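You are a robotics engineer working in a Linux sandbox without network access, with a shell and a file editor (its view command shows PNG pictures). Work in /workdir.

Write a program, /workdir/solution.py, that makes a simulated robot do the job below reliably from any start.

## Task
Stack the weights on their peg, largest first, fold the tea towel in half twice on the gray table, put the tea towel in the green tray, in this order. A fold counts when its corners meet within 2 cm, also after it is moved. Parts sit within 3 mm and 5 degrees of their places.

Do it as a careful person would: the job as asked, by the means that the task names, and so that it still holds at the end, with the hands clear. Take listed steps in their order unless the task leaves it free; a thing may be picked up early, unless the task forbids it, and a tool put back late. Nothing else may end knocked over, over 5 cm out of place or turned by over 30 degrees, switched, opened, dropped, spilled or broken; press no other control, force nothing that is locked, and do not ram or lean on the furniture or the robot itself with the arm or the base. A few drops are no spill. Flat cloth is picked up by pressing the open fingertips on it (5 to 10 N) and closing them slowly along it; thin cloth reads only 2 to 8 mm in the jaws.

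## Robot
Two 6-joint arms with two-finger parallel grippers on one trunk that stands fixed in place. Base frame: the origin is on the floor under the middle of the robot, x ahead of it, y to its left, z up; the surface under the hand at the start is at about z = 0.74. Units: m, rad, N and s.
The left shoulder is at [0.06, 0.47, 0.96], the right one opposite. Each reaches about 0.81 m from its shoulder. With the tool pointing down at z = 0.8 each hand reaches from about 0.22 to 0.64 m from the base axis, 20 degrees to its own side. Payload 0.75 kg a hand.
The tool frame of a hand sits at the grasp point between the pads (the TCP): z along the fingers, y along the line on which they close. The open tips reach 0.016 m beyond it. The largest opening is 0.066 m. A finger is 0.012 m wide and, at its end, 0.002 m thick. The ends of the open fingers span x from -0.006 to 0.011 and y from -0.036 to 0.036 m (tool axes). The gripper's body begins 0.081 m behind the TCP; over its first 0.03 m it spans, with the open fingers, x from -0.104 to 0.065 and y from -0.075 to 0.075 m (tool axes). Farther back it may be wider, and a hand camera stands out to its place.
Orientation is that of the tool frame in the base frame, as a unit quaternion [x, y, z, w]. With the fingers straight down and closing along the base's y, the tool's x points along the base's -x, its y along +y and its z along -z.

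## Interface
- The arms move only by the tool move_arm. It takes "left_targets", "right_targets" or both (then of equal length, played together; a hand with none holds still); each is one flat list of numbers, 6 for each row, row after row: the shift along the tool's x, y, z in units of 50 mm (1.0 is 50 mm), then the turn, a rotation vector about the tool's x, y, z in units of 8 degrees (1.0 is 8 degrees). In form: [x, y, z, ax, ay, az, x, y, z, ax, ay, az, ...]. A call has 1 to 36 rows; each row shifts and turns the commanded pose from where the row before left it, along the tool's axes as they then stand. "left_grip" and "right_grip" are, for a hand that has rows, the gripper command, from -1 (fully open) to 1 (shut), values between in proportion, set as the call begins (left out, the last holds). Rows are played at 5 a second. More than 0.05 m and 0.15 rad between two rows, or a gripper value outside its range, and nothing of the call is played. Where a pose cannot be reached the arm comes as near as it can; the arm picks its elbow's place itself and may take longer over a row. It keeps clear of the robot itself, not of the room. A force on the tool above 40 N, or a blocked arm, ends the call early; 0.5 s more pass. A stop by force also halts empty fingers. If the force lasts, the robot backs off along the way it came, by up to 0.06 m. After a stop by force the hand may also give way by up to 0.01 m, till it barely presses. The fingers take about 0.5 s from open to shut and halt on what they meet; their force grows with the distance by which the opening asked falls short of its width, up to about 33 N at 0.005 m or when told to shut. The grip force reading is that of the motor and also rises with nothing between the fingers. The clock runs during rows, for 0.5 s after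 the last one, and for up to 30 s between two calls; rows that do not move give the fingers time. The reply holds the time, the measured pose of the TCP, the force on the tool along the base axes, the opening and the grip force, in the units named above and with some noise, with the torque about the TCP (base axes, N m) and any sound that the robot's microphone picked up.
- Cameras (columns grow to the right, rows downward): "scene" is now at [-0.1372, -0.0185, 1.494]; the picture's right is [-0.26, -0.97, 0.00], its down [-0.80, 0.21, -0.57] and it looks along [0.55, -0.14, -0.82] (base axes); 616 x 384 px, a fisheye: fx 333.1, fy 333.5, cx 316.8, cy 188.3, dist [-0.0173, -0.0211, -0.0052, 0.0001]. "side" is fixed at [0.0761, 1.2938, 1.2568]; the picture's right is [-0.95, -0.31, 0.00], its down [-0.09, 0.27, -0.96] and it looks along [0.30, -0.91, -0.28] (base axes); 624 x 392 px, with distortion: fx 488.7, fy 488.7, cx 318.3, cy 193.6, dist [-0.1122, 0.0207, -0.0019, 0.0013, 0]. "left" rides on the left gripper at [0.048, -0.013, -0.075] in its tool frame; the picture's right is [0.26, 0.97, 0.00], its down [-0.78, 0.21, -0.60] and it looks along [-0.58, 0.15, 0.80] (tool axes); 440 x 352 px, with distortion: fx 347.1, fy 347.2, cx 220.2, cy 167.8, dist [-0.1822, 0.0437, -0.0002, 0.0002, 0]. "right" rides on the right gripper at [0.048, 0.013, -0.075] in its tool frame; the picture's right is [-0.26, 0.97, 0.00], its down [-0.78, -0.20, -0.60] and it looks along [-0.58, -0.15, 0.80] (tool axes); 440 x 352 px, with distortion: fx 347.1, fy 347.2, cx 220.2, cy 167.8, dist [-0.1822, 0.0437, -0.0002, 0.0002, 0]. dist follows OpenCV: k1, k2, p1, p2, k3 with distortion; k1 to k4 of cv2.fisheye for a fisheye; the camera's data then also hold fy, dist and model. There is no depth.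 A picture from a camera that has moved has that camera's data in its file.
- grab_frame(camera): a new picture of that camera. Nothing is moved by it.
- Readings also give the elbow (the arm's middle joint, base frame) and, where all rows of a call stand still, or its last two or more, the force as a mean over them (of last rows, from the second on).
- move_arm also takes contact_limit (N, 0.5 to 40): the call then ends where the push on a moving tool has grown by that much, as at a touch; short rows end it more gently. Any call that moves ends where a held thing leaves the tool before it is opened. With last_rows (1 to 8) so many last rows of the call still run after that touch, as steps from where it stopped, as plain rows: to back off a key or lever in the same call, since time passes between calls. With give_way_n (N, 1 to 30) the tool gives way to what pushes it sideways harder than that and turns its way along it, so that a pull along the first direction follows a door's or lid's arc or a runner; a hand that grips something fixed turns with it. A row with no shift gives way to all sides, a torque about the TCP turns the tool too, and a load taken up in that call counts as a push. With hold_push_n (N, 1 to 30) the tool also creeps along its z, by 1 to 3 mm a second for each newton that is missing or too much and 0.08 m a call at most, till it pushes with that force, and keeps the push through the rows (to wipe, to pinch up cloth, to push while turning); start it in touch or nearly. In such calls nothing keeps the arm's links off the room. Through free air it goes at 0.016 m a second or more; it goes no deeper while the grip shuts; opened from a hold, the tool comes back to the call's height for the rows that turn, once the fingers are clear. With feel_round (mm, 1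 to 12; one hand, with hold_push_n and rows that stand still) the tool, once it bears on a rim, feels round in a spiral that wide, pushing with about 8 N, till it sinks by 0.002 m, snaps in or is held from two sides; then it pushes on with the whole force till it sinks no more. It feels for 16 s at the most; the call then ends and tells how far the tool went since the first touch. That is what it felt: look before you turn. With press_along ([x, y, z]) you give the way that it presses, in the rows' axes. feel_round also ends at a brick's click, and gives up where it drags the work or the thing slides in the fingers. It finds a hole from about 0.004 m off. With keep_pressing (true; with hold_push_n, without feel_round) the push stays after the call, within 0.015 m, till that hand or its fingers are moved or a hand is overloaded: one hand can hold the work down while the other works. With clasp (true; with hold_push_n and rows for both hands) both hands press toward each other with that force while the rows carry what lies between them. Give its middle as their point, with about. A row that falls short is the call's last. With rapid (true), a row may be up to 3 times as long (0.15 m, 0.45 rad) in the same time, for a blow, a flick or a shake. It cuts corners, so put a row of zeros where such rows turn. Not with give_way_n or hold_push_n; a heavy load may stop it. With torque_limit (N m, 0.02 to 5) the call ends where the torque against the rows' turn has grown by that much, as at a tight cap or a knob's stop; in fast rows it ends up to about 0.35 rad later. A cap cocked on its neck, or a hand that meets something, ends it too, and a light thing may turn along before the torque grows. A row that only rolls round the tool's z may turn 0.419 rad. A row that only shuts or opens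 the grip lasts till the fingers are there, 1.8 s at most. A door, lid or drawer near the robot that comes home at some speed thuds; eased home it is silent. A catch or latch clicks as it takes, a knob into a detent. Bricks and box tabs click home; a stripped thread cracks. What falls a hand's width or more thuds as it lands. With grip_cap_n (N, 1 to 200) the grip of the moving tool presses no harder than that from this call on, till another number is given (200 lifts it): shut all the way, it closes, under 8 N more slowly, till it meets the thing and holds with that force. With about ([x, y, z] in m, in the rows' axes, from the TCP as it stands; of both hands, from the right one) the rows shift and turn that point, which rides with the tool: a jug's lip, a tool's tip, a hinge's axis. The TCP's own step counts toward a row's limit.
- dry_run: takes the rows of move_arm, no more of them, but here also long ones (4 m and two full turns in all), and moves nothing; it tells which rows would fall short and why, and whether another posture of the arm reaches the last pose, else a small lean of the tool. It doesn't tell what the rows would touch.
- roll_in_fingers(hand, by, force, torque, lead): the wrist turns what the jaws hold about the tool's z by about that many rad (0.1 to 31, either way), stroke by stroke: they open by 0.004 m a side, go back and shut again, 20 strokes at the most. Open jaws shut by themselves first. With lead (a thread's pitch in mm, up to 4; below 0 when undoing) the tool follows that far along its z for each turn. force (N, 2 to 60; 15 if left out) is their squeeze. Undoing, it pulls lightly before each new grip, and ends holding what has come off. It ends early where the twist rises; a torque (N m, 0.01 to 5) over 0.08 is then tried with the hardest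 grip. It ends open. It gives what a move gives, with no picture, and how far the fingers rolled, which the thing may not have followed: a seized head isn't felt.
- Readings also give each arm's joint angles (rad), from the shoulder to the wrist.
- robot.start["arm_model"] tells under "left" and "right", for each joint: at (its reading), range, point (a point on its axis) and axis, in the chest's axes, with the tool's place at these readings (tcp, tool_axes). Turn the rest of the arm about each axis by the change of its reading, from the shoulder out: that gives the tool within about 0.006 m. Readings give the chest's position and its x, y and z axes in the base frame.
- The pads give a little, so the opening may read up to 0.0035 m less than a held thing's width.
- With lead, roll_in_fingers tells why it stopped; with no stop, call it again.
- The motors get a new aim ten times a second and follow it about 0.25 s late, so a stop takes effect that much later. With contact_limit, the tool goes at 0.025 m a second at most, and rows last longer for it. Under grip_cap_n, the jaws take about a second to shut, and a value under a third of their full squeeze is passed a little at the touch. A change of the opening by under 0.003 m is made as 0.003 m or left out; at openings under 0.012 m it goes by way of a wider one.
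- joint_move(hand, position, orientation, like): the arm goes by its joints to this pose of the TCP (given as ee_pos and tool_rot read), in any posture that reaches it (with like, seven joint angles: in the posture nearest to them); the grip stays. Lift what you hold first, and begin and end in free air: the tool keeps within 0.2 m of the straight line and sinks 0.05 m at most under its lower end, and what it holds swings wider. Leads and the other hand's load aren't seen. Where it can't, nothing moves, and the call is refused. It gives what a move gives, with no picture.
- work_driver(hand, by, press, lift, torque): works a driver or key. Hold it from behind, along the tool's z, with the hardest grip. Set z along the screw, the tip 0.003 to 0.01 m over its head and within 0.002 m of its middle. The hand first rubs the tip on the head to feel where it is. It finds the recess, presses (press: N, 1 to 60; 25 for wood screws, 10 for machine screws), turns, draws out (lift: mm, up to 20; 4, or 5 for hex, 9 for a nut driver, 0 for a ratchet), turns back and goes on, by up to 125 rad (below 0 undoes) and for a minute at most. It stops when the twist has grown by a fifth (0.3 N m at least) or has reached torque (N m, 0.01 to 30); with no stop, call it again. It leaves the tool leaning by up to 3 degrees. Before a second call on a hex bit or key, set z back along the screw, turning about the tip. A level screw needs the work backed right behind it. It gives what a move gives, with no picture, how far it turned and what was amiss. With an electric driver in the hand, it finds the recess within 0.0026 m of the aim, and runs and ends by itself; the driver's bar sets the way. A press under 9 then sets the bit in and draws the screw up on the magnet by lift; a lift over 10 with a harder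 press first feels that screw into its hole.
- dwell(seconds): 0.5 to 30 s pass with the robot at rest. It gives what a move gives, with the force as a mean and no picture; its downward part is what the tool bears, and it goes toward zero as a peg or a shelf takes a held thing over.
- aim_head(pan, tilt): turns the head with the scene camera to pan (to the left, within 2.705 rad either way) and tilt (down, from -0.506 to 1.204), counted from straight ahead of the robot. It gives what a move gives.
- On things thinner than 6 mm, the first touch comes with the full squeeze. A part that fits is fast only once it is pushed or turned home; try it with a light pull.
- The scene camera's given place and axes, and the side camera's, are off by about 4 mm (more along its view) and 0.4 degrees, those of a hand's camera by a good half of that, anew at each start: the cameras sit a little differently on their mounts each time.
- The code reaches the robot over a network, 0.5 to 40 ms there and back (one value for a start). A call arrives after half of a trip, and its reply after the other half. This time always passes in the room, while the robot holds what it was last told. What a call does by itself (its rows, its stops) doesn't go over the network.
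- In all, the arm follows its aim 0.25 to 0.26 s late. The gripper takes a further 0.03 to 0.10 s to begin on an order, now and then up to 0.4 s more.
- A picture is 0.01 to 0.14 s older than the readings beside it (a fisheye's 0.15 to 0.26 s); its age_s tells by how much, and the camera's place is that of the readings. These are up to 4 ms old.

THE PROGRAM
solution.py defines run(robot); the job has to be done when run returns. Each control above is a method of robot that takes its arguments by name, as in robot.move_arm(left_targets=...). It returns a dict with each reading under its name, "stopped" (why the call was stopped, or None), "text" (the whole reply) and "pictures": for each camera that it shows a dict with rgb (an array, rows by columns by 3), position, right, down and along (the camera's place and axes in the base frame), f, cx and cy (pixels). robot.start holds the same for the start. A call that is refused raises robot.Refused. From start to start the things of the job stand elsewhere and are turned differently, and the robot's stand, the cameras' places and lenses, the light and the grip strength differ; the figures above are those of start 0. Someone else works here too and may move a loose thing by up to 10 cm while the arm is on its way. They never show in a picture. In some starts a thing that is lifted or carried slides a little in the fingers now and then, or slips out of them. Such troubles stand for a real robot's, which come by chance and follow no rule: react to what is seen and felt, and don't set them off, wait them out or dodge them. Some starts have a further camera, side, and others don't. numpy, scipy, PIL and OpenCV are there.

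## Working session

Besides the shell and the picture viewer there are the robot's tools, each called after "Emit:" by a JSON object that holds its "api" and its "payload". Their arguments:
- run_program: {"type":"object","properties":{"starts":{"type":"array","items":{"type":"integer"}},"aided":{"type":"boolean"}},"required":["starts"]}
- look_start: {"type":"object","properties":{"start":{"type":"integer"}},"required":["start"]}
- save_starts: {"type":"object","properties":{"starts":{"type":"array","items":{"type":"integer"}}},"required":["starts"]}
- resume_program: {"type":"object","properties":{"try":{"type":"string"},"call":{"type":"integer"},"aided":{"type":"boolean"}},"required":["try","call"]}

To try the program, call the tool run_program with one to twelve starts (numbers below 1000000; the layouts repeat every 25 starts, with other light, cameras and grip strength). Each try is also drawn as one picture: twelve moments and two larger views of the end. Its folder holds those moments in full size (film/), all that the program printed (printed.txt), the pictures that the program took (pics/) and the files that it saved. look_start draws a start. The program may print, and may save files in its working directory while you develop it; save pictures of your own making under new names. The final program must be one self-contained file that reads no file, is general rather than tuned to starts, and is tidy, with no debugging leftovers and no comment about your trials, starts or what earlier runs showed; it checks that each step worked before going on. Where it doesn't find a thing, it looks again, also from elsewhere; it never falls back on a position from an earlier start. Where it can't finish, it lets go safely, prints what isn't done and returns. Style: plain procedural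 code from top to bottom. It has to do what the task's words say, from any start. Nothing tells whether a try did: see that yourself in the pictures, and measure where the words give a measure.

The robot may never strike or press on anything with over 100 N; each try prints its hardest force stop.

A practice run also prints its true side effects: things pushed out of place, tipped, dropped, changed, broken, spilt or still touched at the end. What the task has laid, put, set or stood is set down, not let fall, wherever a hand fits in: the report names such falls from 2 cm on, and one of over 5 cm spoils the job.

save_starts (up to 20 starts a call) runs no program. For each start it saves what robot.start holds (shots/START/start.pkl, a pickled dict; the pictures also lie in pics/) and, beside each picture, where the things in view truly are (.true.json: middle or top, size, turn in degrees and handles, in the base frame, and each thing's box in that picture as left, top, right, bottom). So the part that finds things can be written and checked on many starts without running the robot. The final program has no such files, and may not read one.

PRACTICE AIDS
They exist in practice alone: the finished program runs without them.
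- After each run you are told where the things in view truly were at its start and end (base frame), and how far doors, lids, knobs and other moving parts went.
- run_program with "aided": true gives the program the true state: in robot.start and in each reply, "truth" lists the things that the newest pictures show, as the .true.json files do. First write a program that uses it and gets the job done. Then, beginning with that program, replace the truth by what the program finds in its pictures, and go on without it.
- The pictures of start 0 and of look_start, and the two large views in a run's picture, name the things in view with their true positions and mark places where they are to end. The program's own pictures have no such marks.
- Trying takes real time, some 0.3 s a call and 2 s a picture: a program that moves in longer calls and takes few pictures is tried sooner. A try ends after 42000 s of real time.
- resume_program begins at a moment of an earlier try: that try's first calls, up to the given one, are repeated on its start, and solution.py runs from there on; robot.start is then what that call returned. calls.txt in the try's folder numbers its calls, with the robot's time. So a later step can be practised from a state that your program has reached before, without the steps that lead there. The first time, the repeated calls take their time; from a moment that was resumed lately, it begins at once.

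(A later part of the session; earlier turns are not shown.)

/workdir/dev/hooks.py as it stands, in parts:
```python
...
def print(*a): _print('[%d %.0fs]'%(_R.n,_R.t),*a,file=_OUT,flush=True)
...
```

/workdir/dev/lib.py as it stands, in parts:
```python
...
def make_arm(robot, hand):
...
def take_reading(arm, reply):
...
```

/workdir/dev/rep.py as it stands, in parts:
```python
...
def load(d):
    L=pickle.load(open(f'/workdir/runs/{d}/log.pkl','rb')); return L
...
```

```bash
cd /workdir && cat src/50_weights.py; awk -F'[][ ]' '$2>=170 && $2<=400' runs/031_start74/out.txt | cut -c1-220
```

```text
# ---------------------------------------------------------------- stacking the weights

def close_picture(robot, arm):
    return add_colours(hand_picture(robot, arm), arm["white"])


def rise(robot, arm):
    lack = TABLE_Z + SAFE_HEIGHT - arm["pose"][2, 3]
    if lack > 0.008:
        go(robot, arm, drawn_in(arm, shifted(arm["pose"], lack * UP), 0.0))


def survey(robot, arm, head):
    """A picture from the head with the arm out of its way."""
    park(robot, [arm])
    picture = scene_picture(robot, head)
    return add_colours(picture, white_of(picture["rgb"]))


def look_at(robot, arm, kind, place):
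    """Pose of a weight or of the bare stand near a place, from two views of the hand camera; or None."""
    for _ in range(3):
        rise(robot, arm)
        facing, pictures = bearing(place - arm["shoulder"]), []
        for back, yaw in ((0.09, facing + 0.45), (0.05, facing - 0.35)):
            view = frame(on_table(place - back * heading(yaw), SAFE_HEIGHT + 0.005), attitude(yaw))
            go(robot, arm, drawn_in(arm, view), width=OPENING, rest=2)
            pictures.append(close_picture(robot, arm))
        found = spot(pictures[-1], kind, place[2], place - 0.13, place + 0.13)
        if not found:
            break
        pose, moved = fit_disc(pictures, kind, found[0]), np.linalg.norm(found[0] - place) > 0.04
        if pose is not None and not moved:
            wreport(robot, arm, 'seen', kind, pose)  #D
            return pose
        place = found[0]
    return None


def lies_at(robot, arm, kind, place):
    pose = look_at(robot, arm, kind, place)
    return pose is not None and np.linalg.norm(pose[:3, 3] - place) < 0.008


def search(robot, arm, head, kind, place):
    """Look for a thing where it is thought to be, then where the head sees its like, then all over the board."""
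    pose = look_at(robot, arm, kind, place)
    if pose is not None:
        return pose
    around = [np.array([x, y, place[2]]) for x in (0.34, 0.47, 0.6) for y in (0.42, 0.24)]
    for place in spot(survey(robot, arm, head), kind, place[2]) + around:
        pose = look_at(robot, arm, kind, place)
        if pose is not None:
            return pose
    return None


def seat(count):
    """Height over the stand's foot of the middle of the weight that lies on this many others."""
    return BASE_HEIGHT + (count + 0.5) * THICKNESS


def stack_points(stand, count):
    """Points that bound the stand with this many weights on it."""
    weights = [(RADIUS[kind], seat(k) + THICKNESS / 2) for k, kind in enumerate(WEIGHTS[:count])]
    return carry(stand, circles((RADIUS["stand"], BASE_HEIGHT), *weights, *[(0.012, z) for z in (0.04, 0.06, 0.08, PEG_TOP)]))


def strain(arm, pose):
    """How awkward a pose is: too far out, leaning too much, or with the wrist nearly straight."""
    tangent = np.cross(UP, pose[:3, 3] - arm["shoulder"])
    q = inverse(arm, frame(pose[:3, 3], pointing(pose[:3, 2], tangent)), arm["at"])
    return (200 * max(0.0, overreach(arm, pose) + 0.006) + 4 * max(0.0, np.arccos(-pose[2, 2]) - 0.6)
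            + 8 * max(0.0, 0.35 - np.sin(q[4]) * np.cos(q[3])))


def lean_for(arm, stand):
    """How far the fingers have to lean from the peg for the hand to reach over it."""
    tip = carry(stand, (PEG_TOP + 0.02) * UP)
    for lean in np.arange(0.15, 0.8, 0.02):
        pose = tips_at(tip, swing(UP, stand[:3, 2]) @ attitude(bearing(tip - arm["shoulder"]), lean))
        if overreach(arm, pose) < -0.02:
            break
    return lean, pose


def measure_peg(robot, arm, stand, count):
    """The stand's pose from two close views of the free end of its peg, or None."""
    over, pictures = lean_for(arm, stand)[1], []
    for roll in (0.6, -0.6):
        go(robot, arm, over @ frame(np.zeros(3), turn(roll * UP)), speed=0.15, rest=2)
        pictures.append(close_picture(robot, arm))
    guesses = [shifted(stand, by) for by in np.vstack([np.zeros(3), circles((0.004, 0.0), count=4)])]
    return best_fit(pictures, [peg_above(seat(count) - 0.005)], guesses, [0.004, 0.004, 0.003, 0.04, 0.04], (16, 10, 6, 4, 3, 3))


def inspect_stack(robot, arm, head, stand, count):
    """The pose of the stand and the number of weights that sit on it, given what they are thought to be."""
    for count in [count, *range(count, -1, -1)]:
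        kind, height = (WEIGHTS[count - 1], seat(count - 1)) if count else ("stand", 0.0)
        top = search(robot, arm, head, kind, carry(stand, max(height, BASE_HEIGHT / 2) * UP))
        if top is None:
            continue
        if count and np.linalg.norm(top[:3, 3] - carry(stand, height * UP)) < 0.006:
            top[:3, :3] = stand[:3, :3]
        found = measure_peg(robot, arm, top @ frame(-height * UP), count)
        if found is not None and np.linalg.norm(top[:3, 3] - carry(found, height * UP)) < 0.006:
            wreport(robot, arm, 'peg', 'stand', found)  #D
            return found, count
    raise Trouble("the peg stand is not to be found")


def good_place(stand, home, board, towel, weights):
    """A place near the stand's home where it stands firmly on the board, clear of the towel and of the loose weights."""
    places = table_grid(home - 0.04, home + 0.041, 0.002, TABLE_Z + BOARD_HEIGHT).reshape(-1, 3)
    places = places[np.linalg.norm((places - home)[:, :2], axis=1) < 0.041]
    inside = depth_in(board, BOARD_HALF, places)
    cost = 0.2 * np.linalg.norm((places - stand[:3, 3])[:, :2], axis=1)
    cost += 5 * np.maximum(0, 0.014 - inside) + np.maximum(0, 0.024 - inside)
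    if towel is not None:
        aside = (np.abs((places - towel["middle"]) @ towel["axes"].T) - towel["half"]).max(1)
        cost += 0.7 * np.maximum(0, 0.075 - aside)
    for kind, place in weights.items():
        free = np.linalg.norm((places - place)[:, :2], axis=1) - RADIUS[kind] - RADIUS["stand"]
        cost += 10 * np.maximum(0, 0.014 - free)
    return places[cost.argmin()]


def move_stand(robot, arm, stand, place):
    """Take the stand by its peg and set it down upright at a place."""
    over, axis = lean_for(arm, stand)[1], stand[:3, 2]
    go(robot, arm, over, width=0.04)
    go(robot, arm, shifted(over, -0.052 * axis), speed=0.08)
    close_slowly(robot, [arm], [0.02, 0.0])
    if arm["width"] > 0.005:
        held = np.linalg.inv(stand) @ arm["pose"]
        goal = frame(place, swing(axis, UP) @ stand[:3, :3]) @ held
        lifted = shifted(goal, on_table(stand[:3, 3], BOARD_HEIGHT + 0.009) - place)
        wreport(robot, arm, 'grip', 'stand', stand)  #D
        if not try_go(robot, arm, lifted, shifted(goal, 0.009 * UP), speed=0.04, free=False):
            settle(robot, [(arm, shifted(goal, 0.007 * UP))], within=0.002)
            try_go(robot, arm, shifted(goal, -0.002 * UP), speed=0.025, free=False)
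        wreport(robot, arm, 'set', 'stand', arm['pose'] @ np.linalg.inv(held))  #D
    set_jaws(robot, [arm], 0.045, rows=1)
    rise(robot, arm)


def hand_gap(pose, width, points):
    """The least distance of these points from the fingers and the body of the hand."""
    x, y, z = carry(np.linalg.inv(pose), points).T
    back, out = FINGERTIPS[2] - z, np.abs(y) - width / 2
    fingers = np.max([np.abs(x - FINGERTIPS[0]) - 0.008 - 0.3 * back, out - 0.003 - 0.4 * back, -out, -back], axis=0)
    body = np.max([x - 0.07, -0.104 - x, np.abs(y) - 0.075, z + 0.072], axis=0)
    return np.minimum(fingers, body).min()


def grasp_for(arm, kind, weight, lean, opening, obstacles):
    """The axes of the grasp across a weight that is easiest on the arm and keeps the hand clear of everything else."""
    middle, tilt = weight[:3, 3], swing(UP, weight[:3, 2])
    facing, lowest, choices = bearing(middle - arm["shoulder"]), carry(weight, parts_of(kind)[0])[:, 2].min(), []
    for more in (0.0, 0.15, 0.3):
        for yaw in np.arange(-2.55, 2.6, 0.15):
            axes = tilt @ attitude(facing + yaw, lean + more)
            pose = frame(middle - axes @ WEIGHT_HOLD, axes)
            tips = carry(pose, FINGERTIPS)[2] - abs(axes[2, 1]) * opening / 2
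            cost = (0.1 * abs(yaw) + more + strain(arm, pose) + 200 * max(0.0, 0.012 - hand_gap(pose, opening, obstacles))
                    + 150 * max(0.0, lowest + 0.003 - tips))
            choices.append((cost, axes))
    print('grasp', kind, np.argmin([c for c, _ in choices]), round(min(c for c, _ in choices), 2), round(lean, 2))  #D
    return min(choices, key=lambda choice: choice[0])[1]


def holds_weight(arm, kind):
    return abs(arm["width"] - 1.95 * RADIUS[kind] + 0.001) < 0.005


def held_pose(robot, arm, kind, held):
    """The pose in the hand of a weight that was last held like this, or None if it is no longer there."""
    if not holds_weight(arm, kind):
        return None
    picture = close_picture(robot, arm)
    slides = [frame(held[:3, 3] + [x, 0, z], turn(pitch * LEFT) @ held[:3, :3])
              for x, z in ((0, 0), (0.004, 0), (-0.004, 0), (0, 0.004)) for pitch in (0, -0.25, 0.25)]
    pose = best_fit([picture], parts_of(kind), [picture["tool"] @ slide for slide in slides],
                    [0.005, 0.002, 0.003, 0.2, 0.03], (20, 14, 9, 6, 4, 4))
    return None if pose is None else np.linalg.inv(picture["tool"]) @ pose


def pick_weight(robot, arm, kind, weight, lean, obstacles):
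    """Grasp a weight and lift it a little. Returns its pose in the hand, or None."""
    opening = min(OPENING, 2 * RADIUS[kind] + 0.016)
    axes, axis = grasp_for(arm, kind, weight, lean, opening, obstacles), weight[:3, 2]
    ready = frame(weight[:3, 3] - axes @ WEIGHT_HOLD + 0.03 * axis, axes)
    go(robot, arm, frame(on_table(ready[:3, 3], SAFE_HEIGHT), axes), ready, rest=2)
    weight = best_fit([close_picture(robot, arm)], parts_of(kind), [weight], [0.003, 0.003, 0.002, 0.06, 0.06], (14, 10, 7, 5, 3, 3))
    if weight is None:
        return None
    wreport(robot, arm, 'ready', kind, weight)  #D
    grasp = frame(weight[:3, 3] - axes @ WEIGHT_HOLD, axes)
    go(robot, arm, shifted(grasp, 0.018 * axis), speed=0.06, width=opening)
    settle(robot, [(arm, shifted(grasp, 0.018 * axis))])
    if ease_down(robot, arm, grasp) > 0.005:
        return None
    if arm["way"].any():
        settle(robot, [(arm, grasp)], within=0.0015, tries=2)
    wreport(robot, arm, 'at', kind, arm['pose'] @ np.linalg.inv(grasp) @ weight)  #D
    set_jaws(robot, [arm], 0.0, rows=1, grip_cap_n=30)
    held = np.linalg.inv(arm["pose"]) @ weight
    held = frame(held[:3, 3] * [1, 0, 1], pointing(held[:3, 2] * [1, 0, 1], LEFT))
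    if holds_weight(arm, kind) and not try_go(robot, arm, shifted(grasp, 0.015 * UP), speed=0.06, rest=2):
        grasped, held = held, held_pose(robot, arm, kind, held)
        held is None or wreport(robot, arm, 'held', kind, arm['pose'] @ held)  #D
        if held is not None and np.linalg.norm(held[:3, 3] - grasped[:3, 3]) < 0.0045:
            return held
        ease_down(robot, arm, grasp if held is None else frame(weight[:3, 3] - axes @ held[:3, 3], axes))
    set_jaws(robot, [arm], opening, rows=1)
    return None


def thread_weight(robot, arm, kind, held, stand, count):
    """Carry the held weight over the peg and down it to its seat. Returns whether it got there."""
    axis, facing = stand[:3, 2], bearing(stand[:3, 3] - arm["shoulder"])
    touch = PEG_TOP + THICKNESS / 2

    def square(axes):
        return swing(axes @ held[:3, 2], axis) @ axes

    def at(height, axes):
        return frame(carry(stand, height * UP) - axes @ held[:3, 3], axes)

    axes = min((square(attitude(facing + yaw)) for yaw in np.arange(-1.5, 1.6, 0.25)), key=lambda axes:
               0.3 * axes[:, 0] @ heading(facing) + strain(arm, at(touch, axes)) + strain(arm, at(seat(count), axes)))
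    lifted = frame(on_table(arm["pose"][:3, 3], SAFE_HEIGHT), arm["pose"][:3, :3])
    if try_go(robot, arm, lifted, at(touch + 0.025, axes), speed=0.15):
        return False
    for _ in range(5):
        if try_go(robot, arm, at(touch + 0.008, square(axes)), speed=0.05, rest=2):
            return False
        before, held = held, held_pose(robot, arm, kind, held)
        if held is None:
            return False
        if np.linalg.norm(gap(held, before) * [1, 1, 1, 0.03, 0.03, 0.03]) < 0.003:
            settle(robot, [(arm, at(touch + 0.004, square(axes)))], within=0.0006, tries=5)
            wreport(robot, arm, 'over', kind, arm['pose'] @ held, stand)  #D
            if ease_down(robot, arm, at(touch - 0.016, arm["pose"][:3, :3])) < 0.008:
                break
    else:
        return False
    wreport(robot, arm, 'in', kind, arm['pose'] @ held, stand)  #D
    lack = ease_down(robot, arm, at(seat(count), square(axes)))
    wreport(robot, arm, 'seat', kind, arm['pose'] @ held, stand)  #D
    tip = peg_above(min(seat(count + 1) + lack, PEG_TOP - 0.008))
    if best_fit([close_picture(robot, arm)], [tip], [stand], [0.003, 0.003, 0.003, 0.04, 0.04], (16, 10, 6, 4, 4)) is not None:
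        return True
    print('PEG NOT SEEN')  #D
    return ease_down(robot, arm, at(seat(count) - 0.02, square(axes))) > 0.008 or not holds_weight(arm, kind)


def put_back(robot, arm, grasp):
    """Set a weight down again where it was taken from."""
    rise(robot, arm)
    if arm["width"] > 0.01:
        try_go(robot, arm, frame(on_table(grasp[:3, 3], SAFE_HEIGHT), grasp[:3, :3]), shifted(grasp, 0.02 * UP), speed=0.12)
        ease_down(robot, arm, grasp)


def stack_weights(robot, arm, head):
    """Stack all the weights. Returns the pose of their stand."""
    picture = survey(robot, arm, head)
    level = TABLE_Z + BOARD_HEIGHT + 0.005
    anywhere = np.array([0.45, 0.35, level])
    places = {kind: (spot(picture, kind, level) + [anywhere])[0] for kind in RADIUS}
    board, towel = find_board(picture, np.mean(list(places.values()), axis=0)), find_flat_towel(picture)
    stand, count = inspect_stack(robot, arm, head, frame(on_table(places.pop("stand"), BOARD_HEIGHT)), 0)
    home = carry(stand, PEG_TOP / 2 * UP)
    for _ in range(3 if board else 0):
        place = good_place(stand, home, board, towel, places)
        print('place', (place - stand[:3, 3]).round(3), (place - home).round(3))  #D
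        if not 0.01 < np.linalg.norm((place - stand[:3, 3])[:2]) < 0.055:
            break
        move_stand(robot, arm, stand, place)
        stand, count = inspect_stack(robot, arm, head, frame(place), 0)
    for _ in range(25):
        kind = WEIGHTS[count]
        weight = search(robot, arm, head, kind, places[kind])
        if weight is None:
            raise Trouble(f"the {kind} weight is not to be found")
        places[kind] = weight[:3, 3]
        obstacles = [stack_points(stand, count)] + [places[other] + parts_of(other)[0] for other in WEIGHTS[count + 1:]]
        if board and weight[2, 3] < TABLE_Z + 0.011:
            obstacles.append(box_points(board, BOARD_HALF, BOARD_HEIGHT + 0.01))
        held = pick_weight(robot, arm, kind, weight, lean_for(arm, stand)[0], np.vstack(obstacles))
        if held is not None:
            grasp = frame(weight[:3, 3] - arm["pose"][:3, :3] @ held[:3, 3], arm["pose"][:3, :3])
            threaded = thread_weight(robot, arm, kind, held, stand, count)
            if not threaded:
                put_back(robot, arm, grasp)
            set_jaws(robot, [arm], min(OPENING, 2 * RADIUS[kind] + 0.016), rows=1)
            go(robot, arm, shifted(arm["pose"], 0.025 * stand[:3, 2]), speed=0.05)
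            if threaded or lies_at(robot, arm, kind, carry(stand, seat(count) * UP)):
                count += 1
        stand, count = inspect_stack(robot, arm, head, stand, count)
        if count == len(WEIGHTS):
            return stand
    raise Trouble("the weights would not go on their peg")
[173 226s] fit [0.79 0.9  0.49] [-2.  -0.1 -0.5] [-1.   0.1]
[173 226s] ## seen purple w65.6 F [-5,1,0] err [-0.5,0.4,0.5] tilt 1/0
[177 232s] fit [0.96] [1.8 0.4 0.1] [-0.3 -0. ]
[177 232s] ## peg stand w65.6 F [-5,2,-1] err [1.4,0.6,0.6] tilt 0/0
[181 238s] fit [1.   0.94 1.  ] [0.9 2.2 1.2] [-25.4   2.7]
[181 238s] ## seen yellow w65.6 F [-2,3,0] err [0.9,0.2,0.2] tilt 26/27
[181 238s] grasp yellow 0 0.26 0.15
[183 244s] fit [1.   0.93 1.  ] [ 1.3 -0.7  0.2] [-25.    0.2]
[183 244s] ## ready yellow w65.6 F [1,-1,1] err [2.3,-0.5,0.4] tilt 26/27
[186 247s]    [call 186 left hand out of reach, approached as far as the arm can: row 3 (row 3: the arm would meet the robot's body; short by 0.004 m and 0.0 rad)]
[191 260s] fit [0.5  0.51 0.22] [-1.5 -0.3 -0.8] [-1.6  0.7]
[195 266s] fit [0.78 0.87 0.56] [-3.4  1.8 -0.6] [-1.4  0.2]
[195 266s] ## seen purple w65.6 F [-5,2,0] err [0.0,0.5,0.1] tilt 1/0
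[199 272s] fit [0.92] [0.6 0.2 0.6] [ 0.2 -0. ]
[199 272s] ## peg stand w65.6 F [5,-2,-2] err [1.1,0.7,0.7] tilt 0/0
[203 278s] fit [0.99 0.95 0.97] [ 0.2  2.  -0.2] [-25.1   2.5]
[203 278s] ## seen yellow w65.6 F [-3,2,1] err [1.1,0.3,0.0] tilt 26/27
[203 278s] grasp yellow 0 0.26 0.15
[205 285s] fit [0.97 0.94 0.97] [ 1.  -0.7  0.1] [-24.8   0.3]
[205 285s] ## ready yellow w65.6 F [0,-1,2] err [2.1,-0.5,0.2] tilt 26/27
[209 289s]    [call 209 left hand out of reach, approached as far as the arm can: row 3 (row 3: the arm would meet the robot's body; short by 0.004 m and 0.0 rad)]
[214 303s] fit [0.52 0.51 0.28] [-3.1  1.8 -0.6] [-1.1  1.5]
[218 309s] fit [0.83 0.88 0.49] [-3.1  1.6 -0.9] [-1.7  0.2]
[218 309s] ## seen purple w65.6 F [-6,1,0] err [0.0,0.3,-0.2] tilt 2/0
[222 315s] fit [0.98] [2.1 0.3 0.6] [-0.3  0.2]
[222 315s] ## peg stand w65.6 F [-4,2,0] err [1.7,0.8,0.4] tilt 0/0
[226 320s] fit [0.98 0.94 0.94] [ 1.8  1.8 -0. ] [-24.9   2.7]
[226 320s] ## seen yellow w65.6 F [-3,2,-1] err [0.9,0.1,0.0] tilt 26/27
[226 320s] grasp yellow 0 0.26 0.15
[228 327s] fit [0.98 0.95 0.97] [ 1.4 -0.7  0.2] [-24.8   0.2]
[228 327s] ## ready yellow w65.6 F [0,0,3] err [2.3,-0.7,0.2] tilt 26/27
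[230 329s]    [call 230 left hand out of reach, approached as far as the arm can: row 3 (row 3: the arm would meet the robot's body; short by 0.005 m and 0.0 rad)]
[235 342s] fit [0.49 0.5  0.3 ] [-4.   1.8 -0. ] [-1.   0.9]
[239 348s] fit [0.84 0.88 0.52] [-3.9  1.5 -0. ] [-1.2  0.2]
[239 348s] ## seen purple w65.6 F [-4,1,-1] err [-0.2,0.3,0.3] tilt 1/0
[243 354s] fit [0.99] [1.7 0.  0.7] [-0.4  0.4]
[243 354s] ## peg stand w65.6 F [-5,2,-1] err [1.4,0.5,1.0] tilt 1/0
[247 360s] fit [0.99 0.96 1.  ] [0.2 2.  0.1] [-26.    2.9]
[247 360s] ## seen yellow w65.6 F [-2,2,0] err [1.1,0.0,0.1] tilt 27/27
[247 360s] grasp yellow 0 0.3 0.15
[249 366s] fit [0.99 0.94 1.  ] [ 1.4 -0.6  0.3] [-25.    0.3]
[249 366s] ## ready yellow w65.6 F [2,0,2] err [2.5,-0.6,0.4] tilt 26/27
[255 372s]    [call 255 left hand out of reach, approached as far as the arm can: row 2 (row 2: the arm would meet the robot's body; short by 0.003 m and 0.0 rad)]
[260 385s] fit [0.49 0.51 0.25] [-1.9  0.  -0.7] [-0.6  0.8]
[264 392s] fit [0.8  0.86 0.54] [-1.7 -0.1 -0.7] [-1.   0.3]
[264 392s] ## seen purple w65.6 F [-2,0,1] err [-0.4,0.4,0.4] tilt 1/0
[268 397s] fit [0.96] [2.5 0.4 0.1] [-0.8  0.1]
[268 397s] ## peg stand w65.6 F [-2,1,0] err [1.9,0.6,0.4] tilt 1/0
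[272 403s] fit [0.99 0.94 1.  ] [-0.   2.1  0.4] [-26.1   2.9]
[272 403s] ## seen yellow w65.6 F [-2,2,-1] err [1.1,0.2,0.5] tilt 27/27
[272 403s] grasp yellow 0 0.31 0.15
[274 409s] fit [0.99 0.94 0.97] [ 1.3 -0.7 -0. ] [-25.   -0.1]
[274 409s] ## ready yellow w65.6 F [1,-1,2] err [2.4,-0.5,0.4] tilt 26/27
[278 413s]    [call 278 left hand out of reach, approached as far as the arm can: row 2 (row 2: the arm would meet the robot's body; short by 0.005 m and 0.0 rad)]
[283 427s] fit [0.51 0.51 0.28] [-1.8 -0.2 -0.4] [-1.7  0.6]
[287 432s] fit [0.82 0.86 0.54] [-1.9 -0.1 -0.5] [-1.4  0.4]
[287 432s] ## seen purple w65.6 F [-5,3,0] err [-0.0,0.5,-0.0] tilt 1/0
[291 438s] fit [0.99] [1.6 0.1 0.5] [-0.5  0.1]
[291 438s] ## peg stand w65.6 F [0,0,1] err [1.8,0.6,0.5] tilt 1/0
[295 444s] fit [1.   0.92 1.  ] [-0.   1.9 -0.4] [-25.1   2.7]
[295 444s] ## seen yellow w65.6 F [-3,2,0] err [1.1,0.1,0.1] tilt 26/27
[295 444s] grasp yellow 0 0.26 0.15
[297 450s] fit [0.97 0.94 1.  ] [ 1.2 -0.6  0.2] [-24.7   0.1]
[297 450s] ## ready yellow w65.6 F [0,-1,2] err [2.3,-0.5,0.3] tilt 26/27
[303 456s]    [call 303 left hand out of reach, approached as far as the arm can: row 3 (row 3: the arm would meet the robot's body; short by 0.004 m and 0.0 rad)]
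[308 470s] fit [0.5  0.51 0.22] [-1.8  1.6 -0.6] [-1.8  0.8]
[312 476s] fit [0.77 0.88 0.54] [-2.1 -0.3 -0.1] [-1.1  0.2]
[312 476s] ## seen purple w65.6 F [-4,1,0] err [-0.3,0.3,0.4] tilt 1/0
[316 482s] fit [0.96] [1.3 0.3 1.1] [-0.6  0.2]
[316 482s] ## peg stand w65.6 F [-4,2,0] err [1.1,0.6,1.5] tilt 1/0
[320 488s] fit [0.99 0.92 1.  ] [1.7 2.2 0.3] [-24.9   1.8]
[320 488s] ## seen yellow w65.6 F [-3,3,0] err [0.8,0.3,0.4] tilt 26/27
[320 488s] grasp yellow 1 0.24 0.15
[322 493s] fit [0.97 0.94 1.  ] [ 1.4 -0.7 -0.2] [-24.9   0.3]
[322 493s] ## ready yellow w65.6 F [0,-1,1] err [2.1,-0.4,0.2] tilt 26/27
[326 498s]    [call 326 left hand out of reach, approached as far as the arm can: row 3 (row 3: the arm would meet the robot's body; short by 0.004 m and 0.0 rad)]
[331 511s] fit [0.48 0.49 0.25] [-1.3 -0.2 -1. ] [-0.9  0.7]
[335 517s] fit [0.79 0.87 0.49] [-1.2 -0.3 -1.3] [-1.3  0.1]
[335 517s] ## seen purple w65.6 F [-5,1,-1] err [-0.2,0.3,0.2] tilt 1/0
[339 523s] fit [0.95] [1.7 0.2 0.9] [-0.8  0.1]
[339 523s] ## peg stand w65.6 F [1,-1,0] err [1.4,0.5,1.1] tilt 1/0
[343 529s] fit [1.   0.96 1.  ] [ 0.2  1.7 -0.3] [-24.8   2.5]
[343 529s] ## seen yellow w65.6 F [-2,3,-1] err [0.9,0.0,0.1] tilt 26/27
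[343 529s] grasp yellow 1 0.24 0.15
[345 535s] fit [0.9  0.96 1.  ] [ 1.3 -0.3  0.3] [-24.9   0.2]
[345 535s] ## ready yellow w65.6 F [0,0,2] err [2.3,-0.3,0.4] tilt 26/27
[347 538s]    [call 347 left hand out of reach, approached as far as the arm can: row 3 (row 3: the arm would meet the robot's body; short by 0.004 m and 0.0 rad)]
[352 551s] fit [0.5  0.5  0.25] [-1.5  0.1 -0.9] [-1.3  0.6]
[356 557s] fit [0.78 0.87 0.51] [-1.5  0.  -1.2] [-1.5  0. ]
[356 557s] ## seen purple w65.6 F [-6,2,0] err [-0.1,0.6,-0.1] tilt 1/0
[360 563s] fit [0.98] [ 1.3 -0.   1.2] [-0.6  0.2]
[360 563s] ## peg stand w65.6 F [1,0,-1] err [1.4,0.6,1.1] tilt 1/0
[364 569s] fit [1.   0.95 1.  ] [0.1 2.2 0.3] [-26.3   3.1]
[364 569s] ## seen yellow w65.6 F [-2,3,-1] err [1.0,0.2,0.4] tilt 28/27
[364 569s] grasp yellow 38 0.36 0.15
[366 574s] fit [0.81 0.95 1.  ] [ 1.3 -0.5 -0.2] [-25.3   0.9]
[366 574s] ## ready yellow w65.6 F [0,-1,2] err [2.2,-0.3,0.2] tilt 26/27
[368 578s] ## at yellow w52.6 F [-3,2,2] inhand [3.0,0.0,11.3] [-16.2   2.4] err [1.7,-0.9,-0.2] tilt 26/27
[371 581s] fit [0.79 0.85 1.  ] [-1.6 -1.2 -2.7] [-23.8   2.3]
[371 581s] ## held yellow w36.4 F [1,0,-4] inhand [1.5,0.7,13.4] [-14.2   1.3] err [0.2,-0.8,-1.6] tilt 25/27
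[374 589s] fit [0.79 0.82 1.  ] [ 0.2 -0.  -1.1] [-1.3 -1. ]
[376 590s] ## over yellow w36.1 F [1,0,1] inhand [1.6,0.7,14.5] [-13.5   0. ] est [0.4,0.1,103.4] err [2.2,-0.1,-1.5] tilt 2/2 true [-2,0,106] 0
[378 592s] ## in yellow w36.1 F [3,-1,1] est [1.4,-0.3,85.1] err [2.5,-0.6,-1.8] tilt 2/2 true [-1,0,88] 0
[380 594s] ## seat yellow w36.1 F [2,0,1] est [1.2,-0.2,63.4] err [2.4,-0.6,-1.4] tilt 1/2 true [0,0,66] 0
[381 594s] fit [0.8] [ 0.1  0.  -0.2] [-0.4  0.2]
[388 603s] fit [0.86 0.86 0.46] [-3.2  2.2 -0.5] [-2.   0.5]
[388 603s] ## seen yellow w66.0 F [-5,1,0] err [0.1,-0.2,0.6] tilt 2/0
[392 609s] fit [0.94] [ 1.   0.6 -0.1] [-0.2 -0.4]
[392 609s] ## peg stand w66.0 F [5,-1,-1] err [1.5,-0.1,0.5] tilt 0/0
[396 613s] fit [0.97 0.98 0.94] [-1.   3.7  2. ] [-3.   1.8]
[396 613s] ## seen red w66.0 F [-5,3,-1] err [1.0,-0.3,0.0] tilt 3/0
[396 613s] grasp red 18 0.08 0.15
[398 617s] fit [0.98 1.   1.  ] [ 0.3  0.1 -0. ] [-2.5  0.8]
[398 617s] ## ready red w66.0 F [1,-1,3] err [1.3,-0.1,-0.0] tilt 3/0
```

```bash
cd /workdir/dev && cat > t_body.py <<'E'
from kn import *
import glob,re
for d in sorted(glob.glob('/workdir/runs/0*_start*')):
    try: txt=open(d+'/out.txt').read()
    except Exception: continue
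    if "robot's body" not in txt: continue
    L=load(d[14:]); rob=types.SimpleNamespace(start=L[0][2]); 
    try: arms=[make_arm(rob,h) for h in('left','right')]
    except Exception: continue
    c=0
    for n,kw,r in L[1:]:
        if n=='note': continue
        c+=1
        for a in arms:
            for k in r:
                if k.startswith(a['hand']) and 'out of reach' in k and 'body' in str(r[k]):
                    take_reading(a,r); P=a['read']
                    print(d[14:],c,a['hand'],'tcp',P[:3,3].round(3),'z',P[:3,2].round(2),'x',P[:3,0].round(2),'wrist',(P[:3,3]-a['wrist']*P[:3,2]).round(3),'q',a['q'].round(2),r[a['hand']+'_elbow'])
E
python3 t_body.py | tail -40
```

```text
009_start10 41 left tcp [0.254 0.177 0.771] z [ 0.08 -0.05 -1.  ] x [-0.03  1.   -0.06] wrist [0.239 0.188 0.97 ] q [ 1.01  0.37  2.17 -0.08  0.51 -0.47] [0.148, 0.3309, 1.2179]
009_start10 42 left tcp [0.254 0.177 0.771] z [ 0.08 -0.05 -1.  ] x [-0.03  1.   -0.06] wrist [0.238 0.188 0.97 ] q [ 1.01  0.37  2.17 -0.08  0.51 -0.47] [0.148, 0.3309, 1.2179]
013_start13 9 left tcp [0.236 0.152 0.776] z [-0.    0.04 -1.  ] x [0.   1.   0.04] wrist [0.236 0.143 0.975] q [ 1.08  0.44  2.01 -0.03  0.73 -0.48] [0.1461, 0.311, 1.207]
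013_start13 14 left tcp [0.235 0.152 0.776] z [-0.    0.04 -1.  ] x [0.   1.   0.04] wrist [0.236 0.143 0.976] q [ 1.08  0.44  2.02 -0.03  0.73 -0.48] [0.1461, 0.311, 1.207]
013_start13 15 left tcp [0.235 0.152 0.776] z [-0.    0.04 -1.  ] x [0.01 1.   0.04] wrist [0.236 0.143 0.976] q [ 1.08  0.43  2.02 -0.03  0.73 -0.48] [0.1448, 0.3111, 1.2071]
024_start7 33 right tcp [ 0.249 -0.103  0.814] z [ 0.15  0.82 -0.55] x [-0.22 -0.51 -0.83] wrist [ 0.22  -0.267  0.924] q [ 0.9   0.41  2.45  2.52  0.75 -2.82] [0.1681, -0.3329, 1.2121]
031_start74 186 left tcp [0.284 0.183 0.777] z [ 0.31 -0.01 -0.95] x [ 0.9  -0.31  0.3 ] wrist [0.221 0.184 0.966] q [ 1.06  0.37  2.19 -0.61  0.49 -1.86] [0.141, 0.327, 1.218]
031_start74 209 left tcp [0.283 0.183 0.775] z [ 0.31  0.01 -0.95] x [ 0.91 -0.31  0.29] wrist [0.222 0.182 0.965] q [ 1.06  0.38  2.18 -0.59  0.5  -1.89] [0.1411, 0.3248, 1.2171]
031_start74 230 left tcp [0.284 0.183 0.776] z [ 0.3  -0.01 -0.95] x [ 0.9  -0.31  0.29] wrist [0.223 0.184 0.966] q [ 1.05  0.38  2.19 -0.59  0.49 -1.89] [0.142, 0.326, 1.2171]
031_start74 255 left tcp [0.282 0.182 0.778] z [ 0.32  0.01 -0.95] x [ 0.9  -0.31  0.31] wrist [0.217 0.181 0.967] q [ 1.07  0.37  2.19 -0.64  0.51 -1.84] [0.139, 0.3249, 1.218]
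031_start74 278 left tcp [0.282 0.183 0.779] z [ 0.33 -0.   -0.94] x [ 0.9  -0.31  0.31] wrist [0.216 0.183 0.968] q [ 1.07  0.36  2.2  -0.65  0.5  -1.82] [0.1379, 0.3273, 1.219]
031_start74 303 left tcp [0.284 0.181 0.776] z [ 0.31 -0.   -0.95] x [ 0.9  -0.31  0.29] wrist [0.222 0.181 0.966] q [ 1.06  0.38  2.18 -0.6   0.5  -1.88] [0.1411, 0.325, 1.217]
031_start74 326 left tcp [0.284 0.183 0.775] z [ 0.29 -0.01 -0.96] x [ 0.94 -0.17  0.29] wrist [0.225 0.184 0.966] q [ 1.05  0.38  2.19 -0.57  0.49 -1.77] [0.1429, 0.3261, 1.217]
031_start74 347 left tcp [0.284 0.182 0.775] z [ 0.3  -0.02 -0.95] x [ 0.94 -0.17  0.29] wrist [0.224 0.186 0.966] q [ 1.05  0.37  2.19 -0.58  0.47 -1.76] [0.143, 0.327, 1.218]
```

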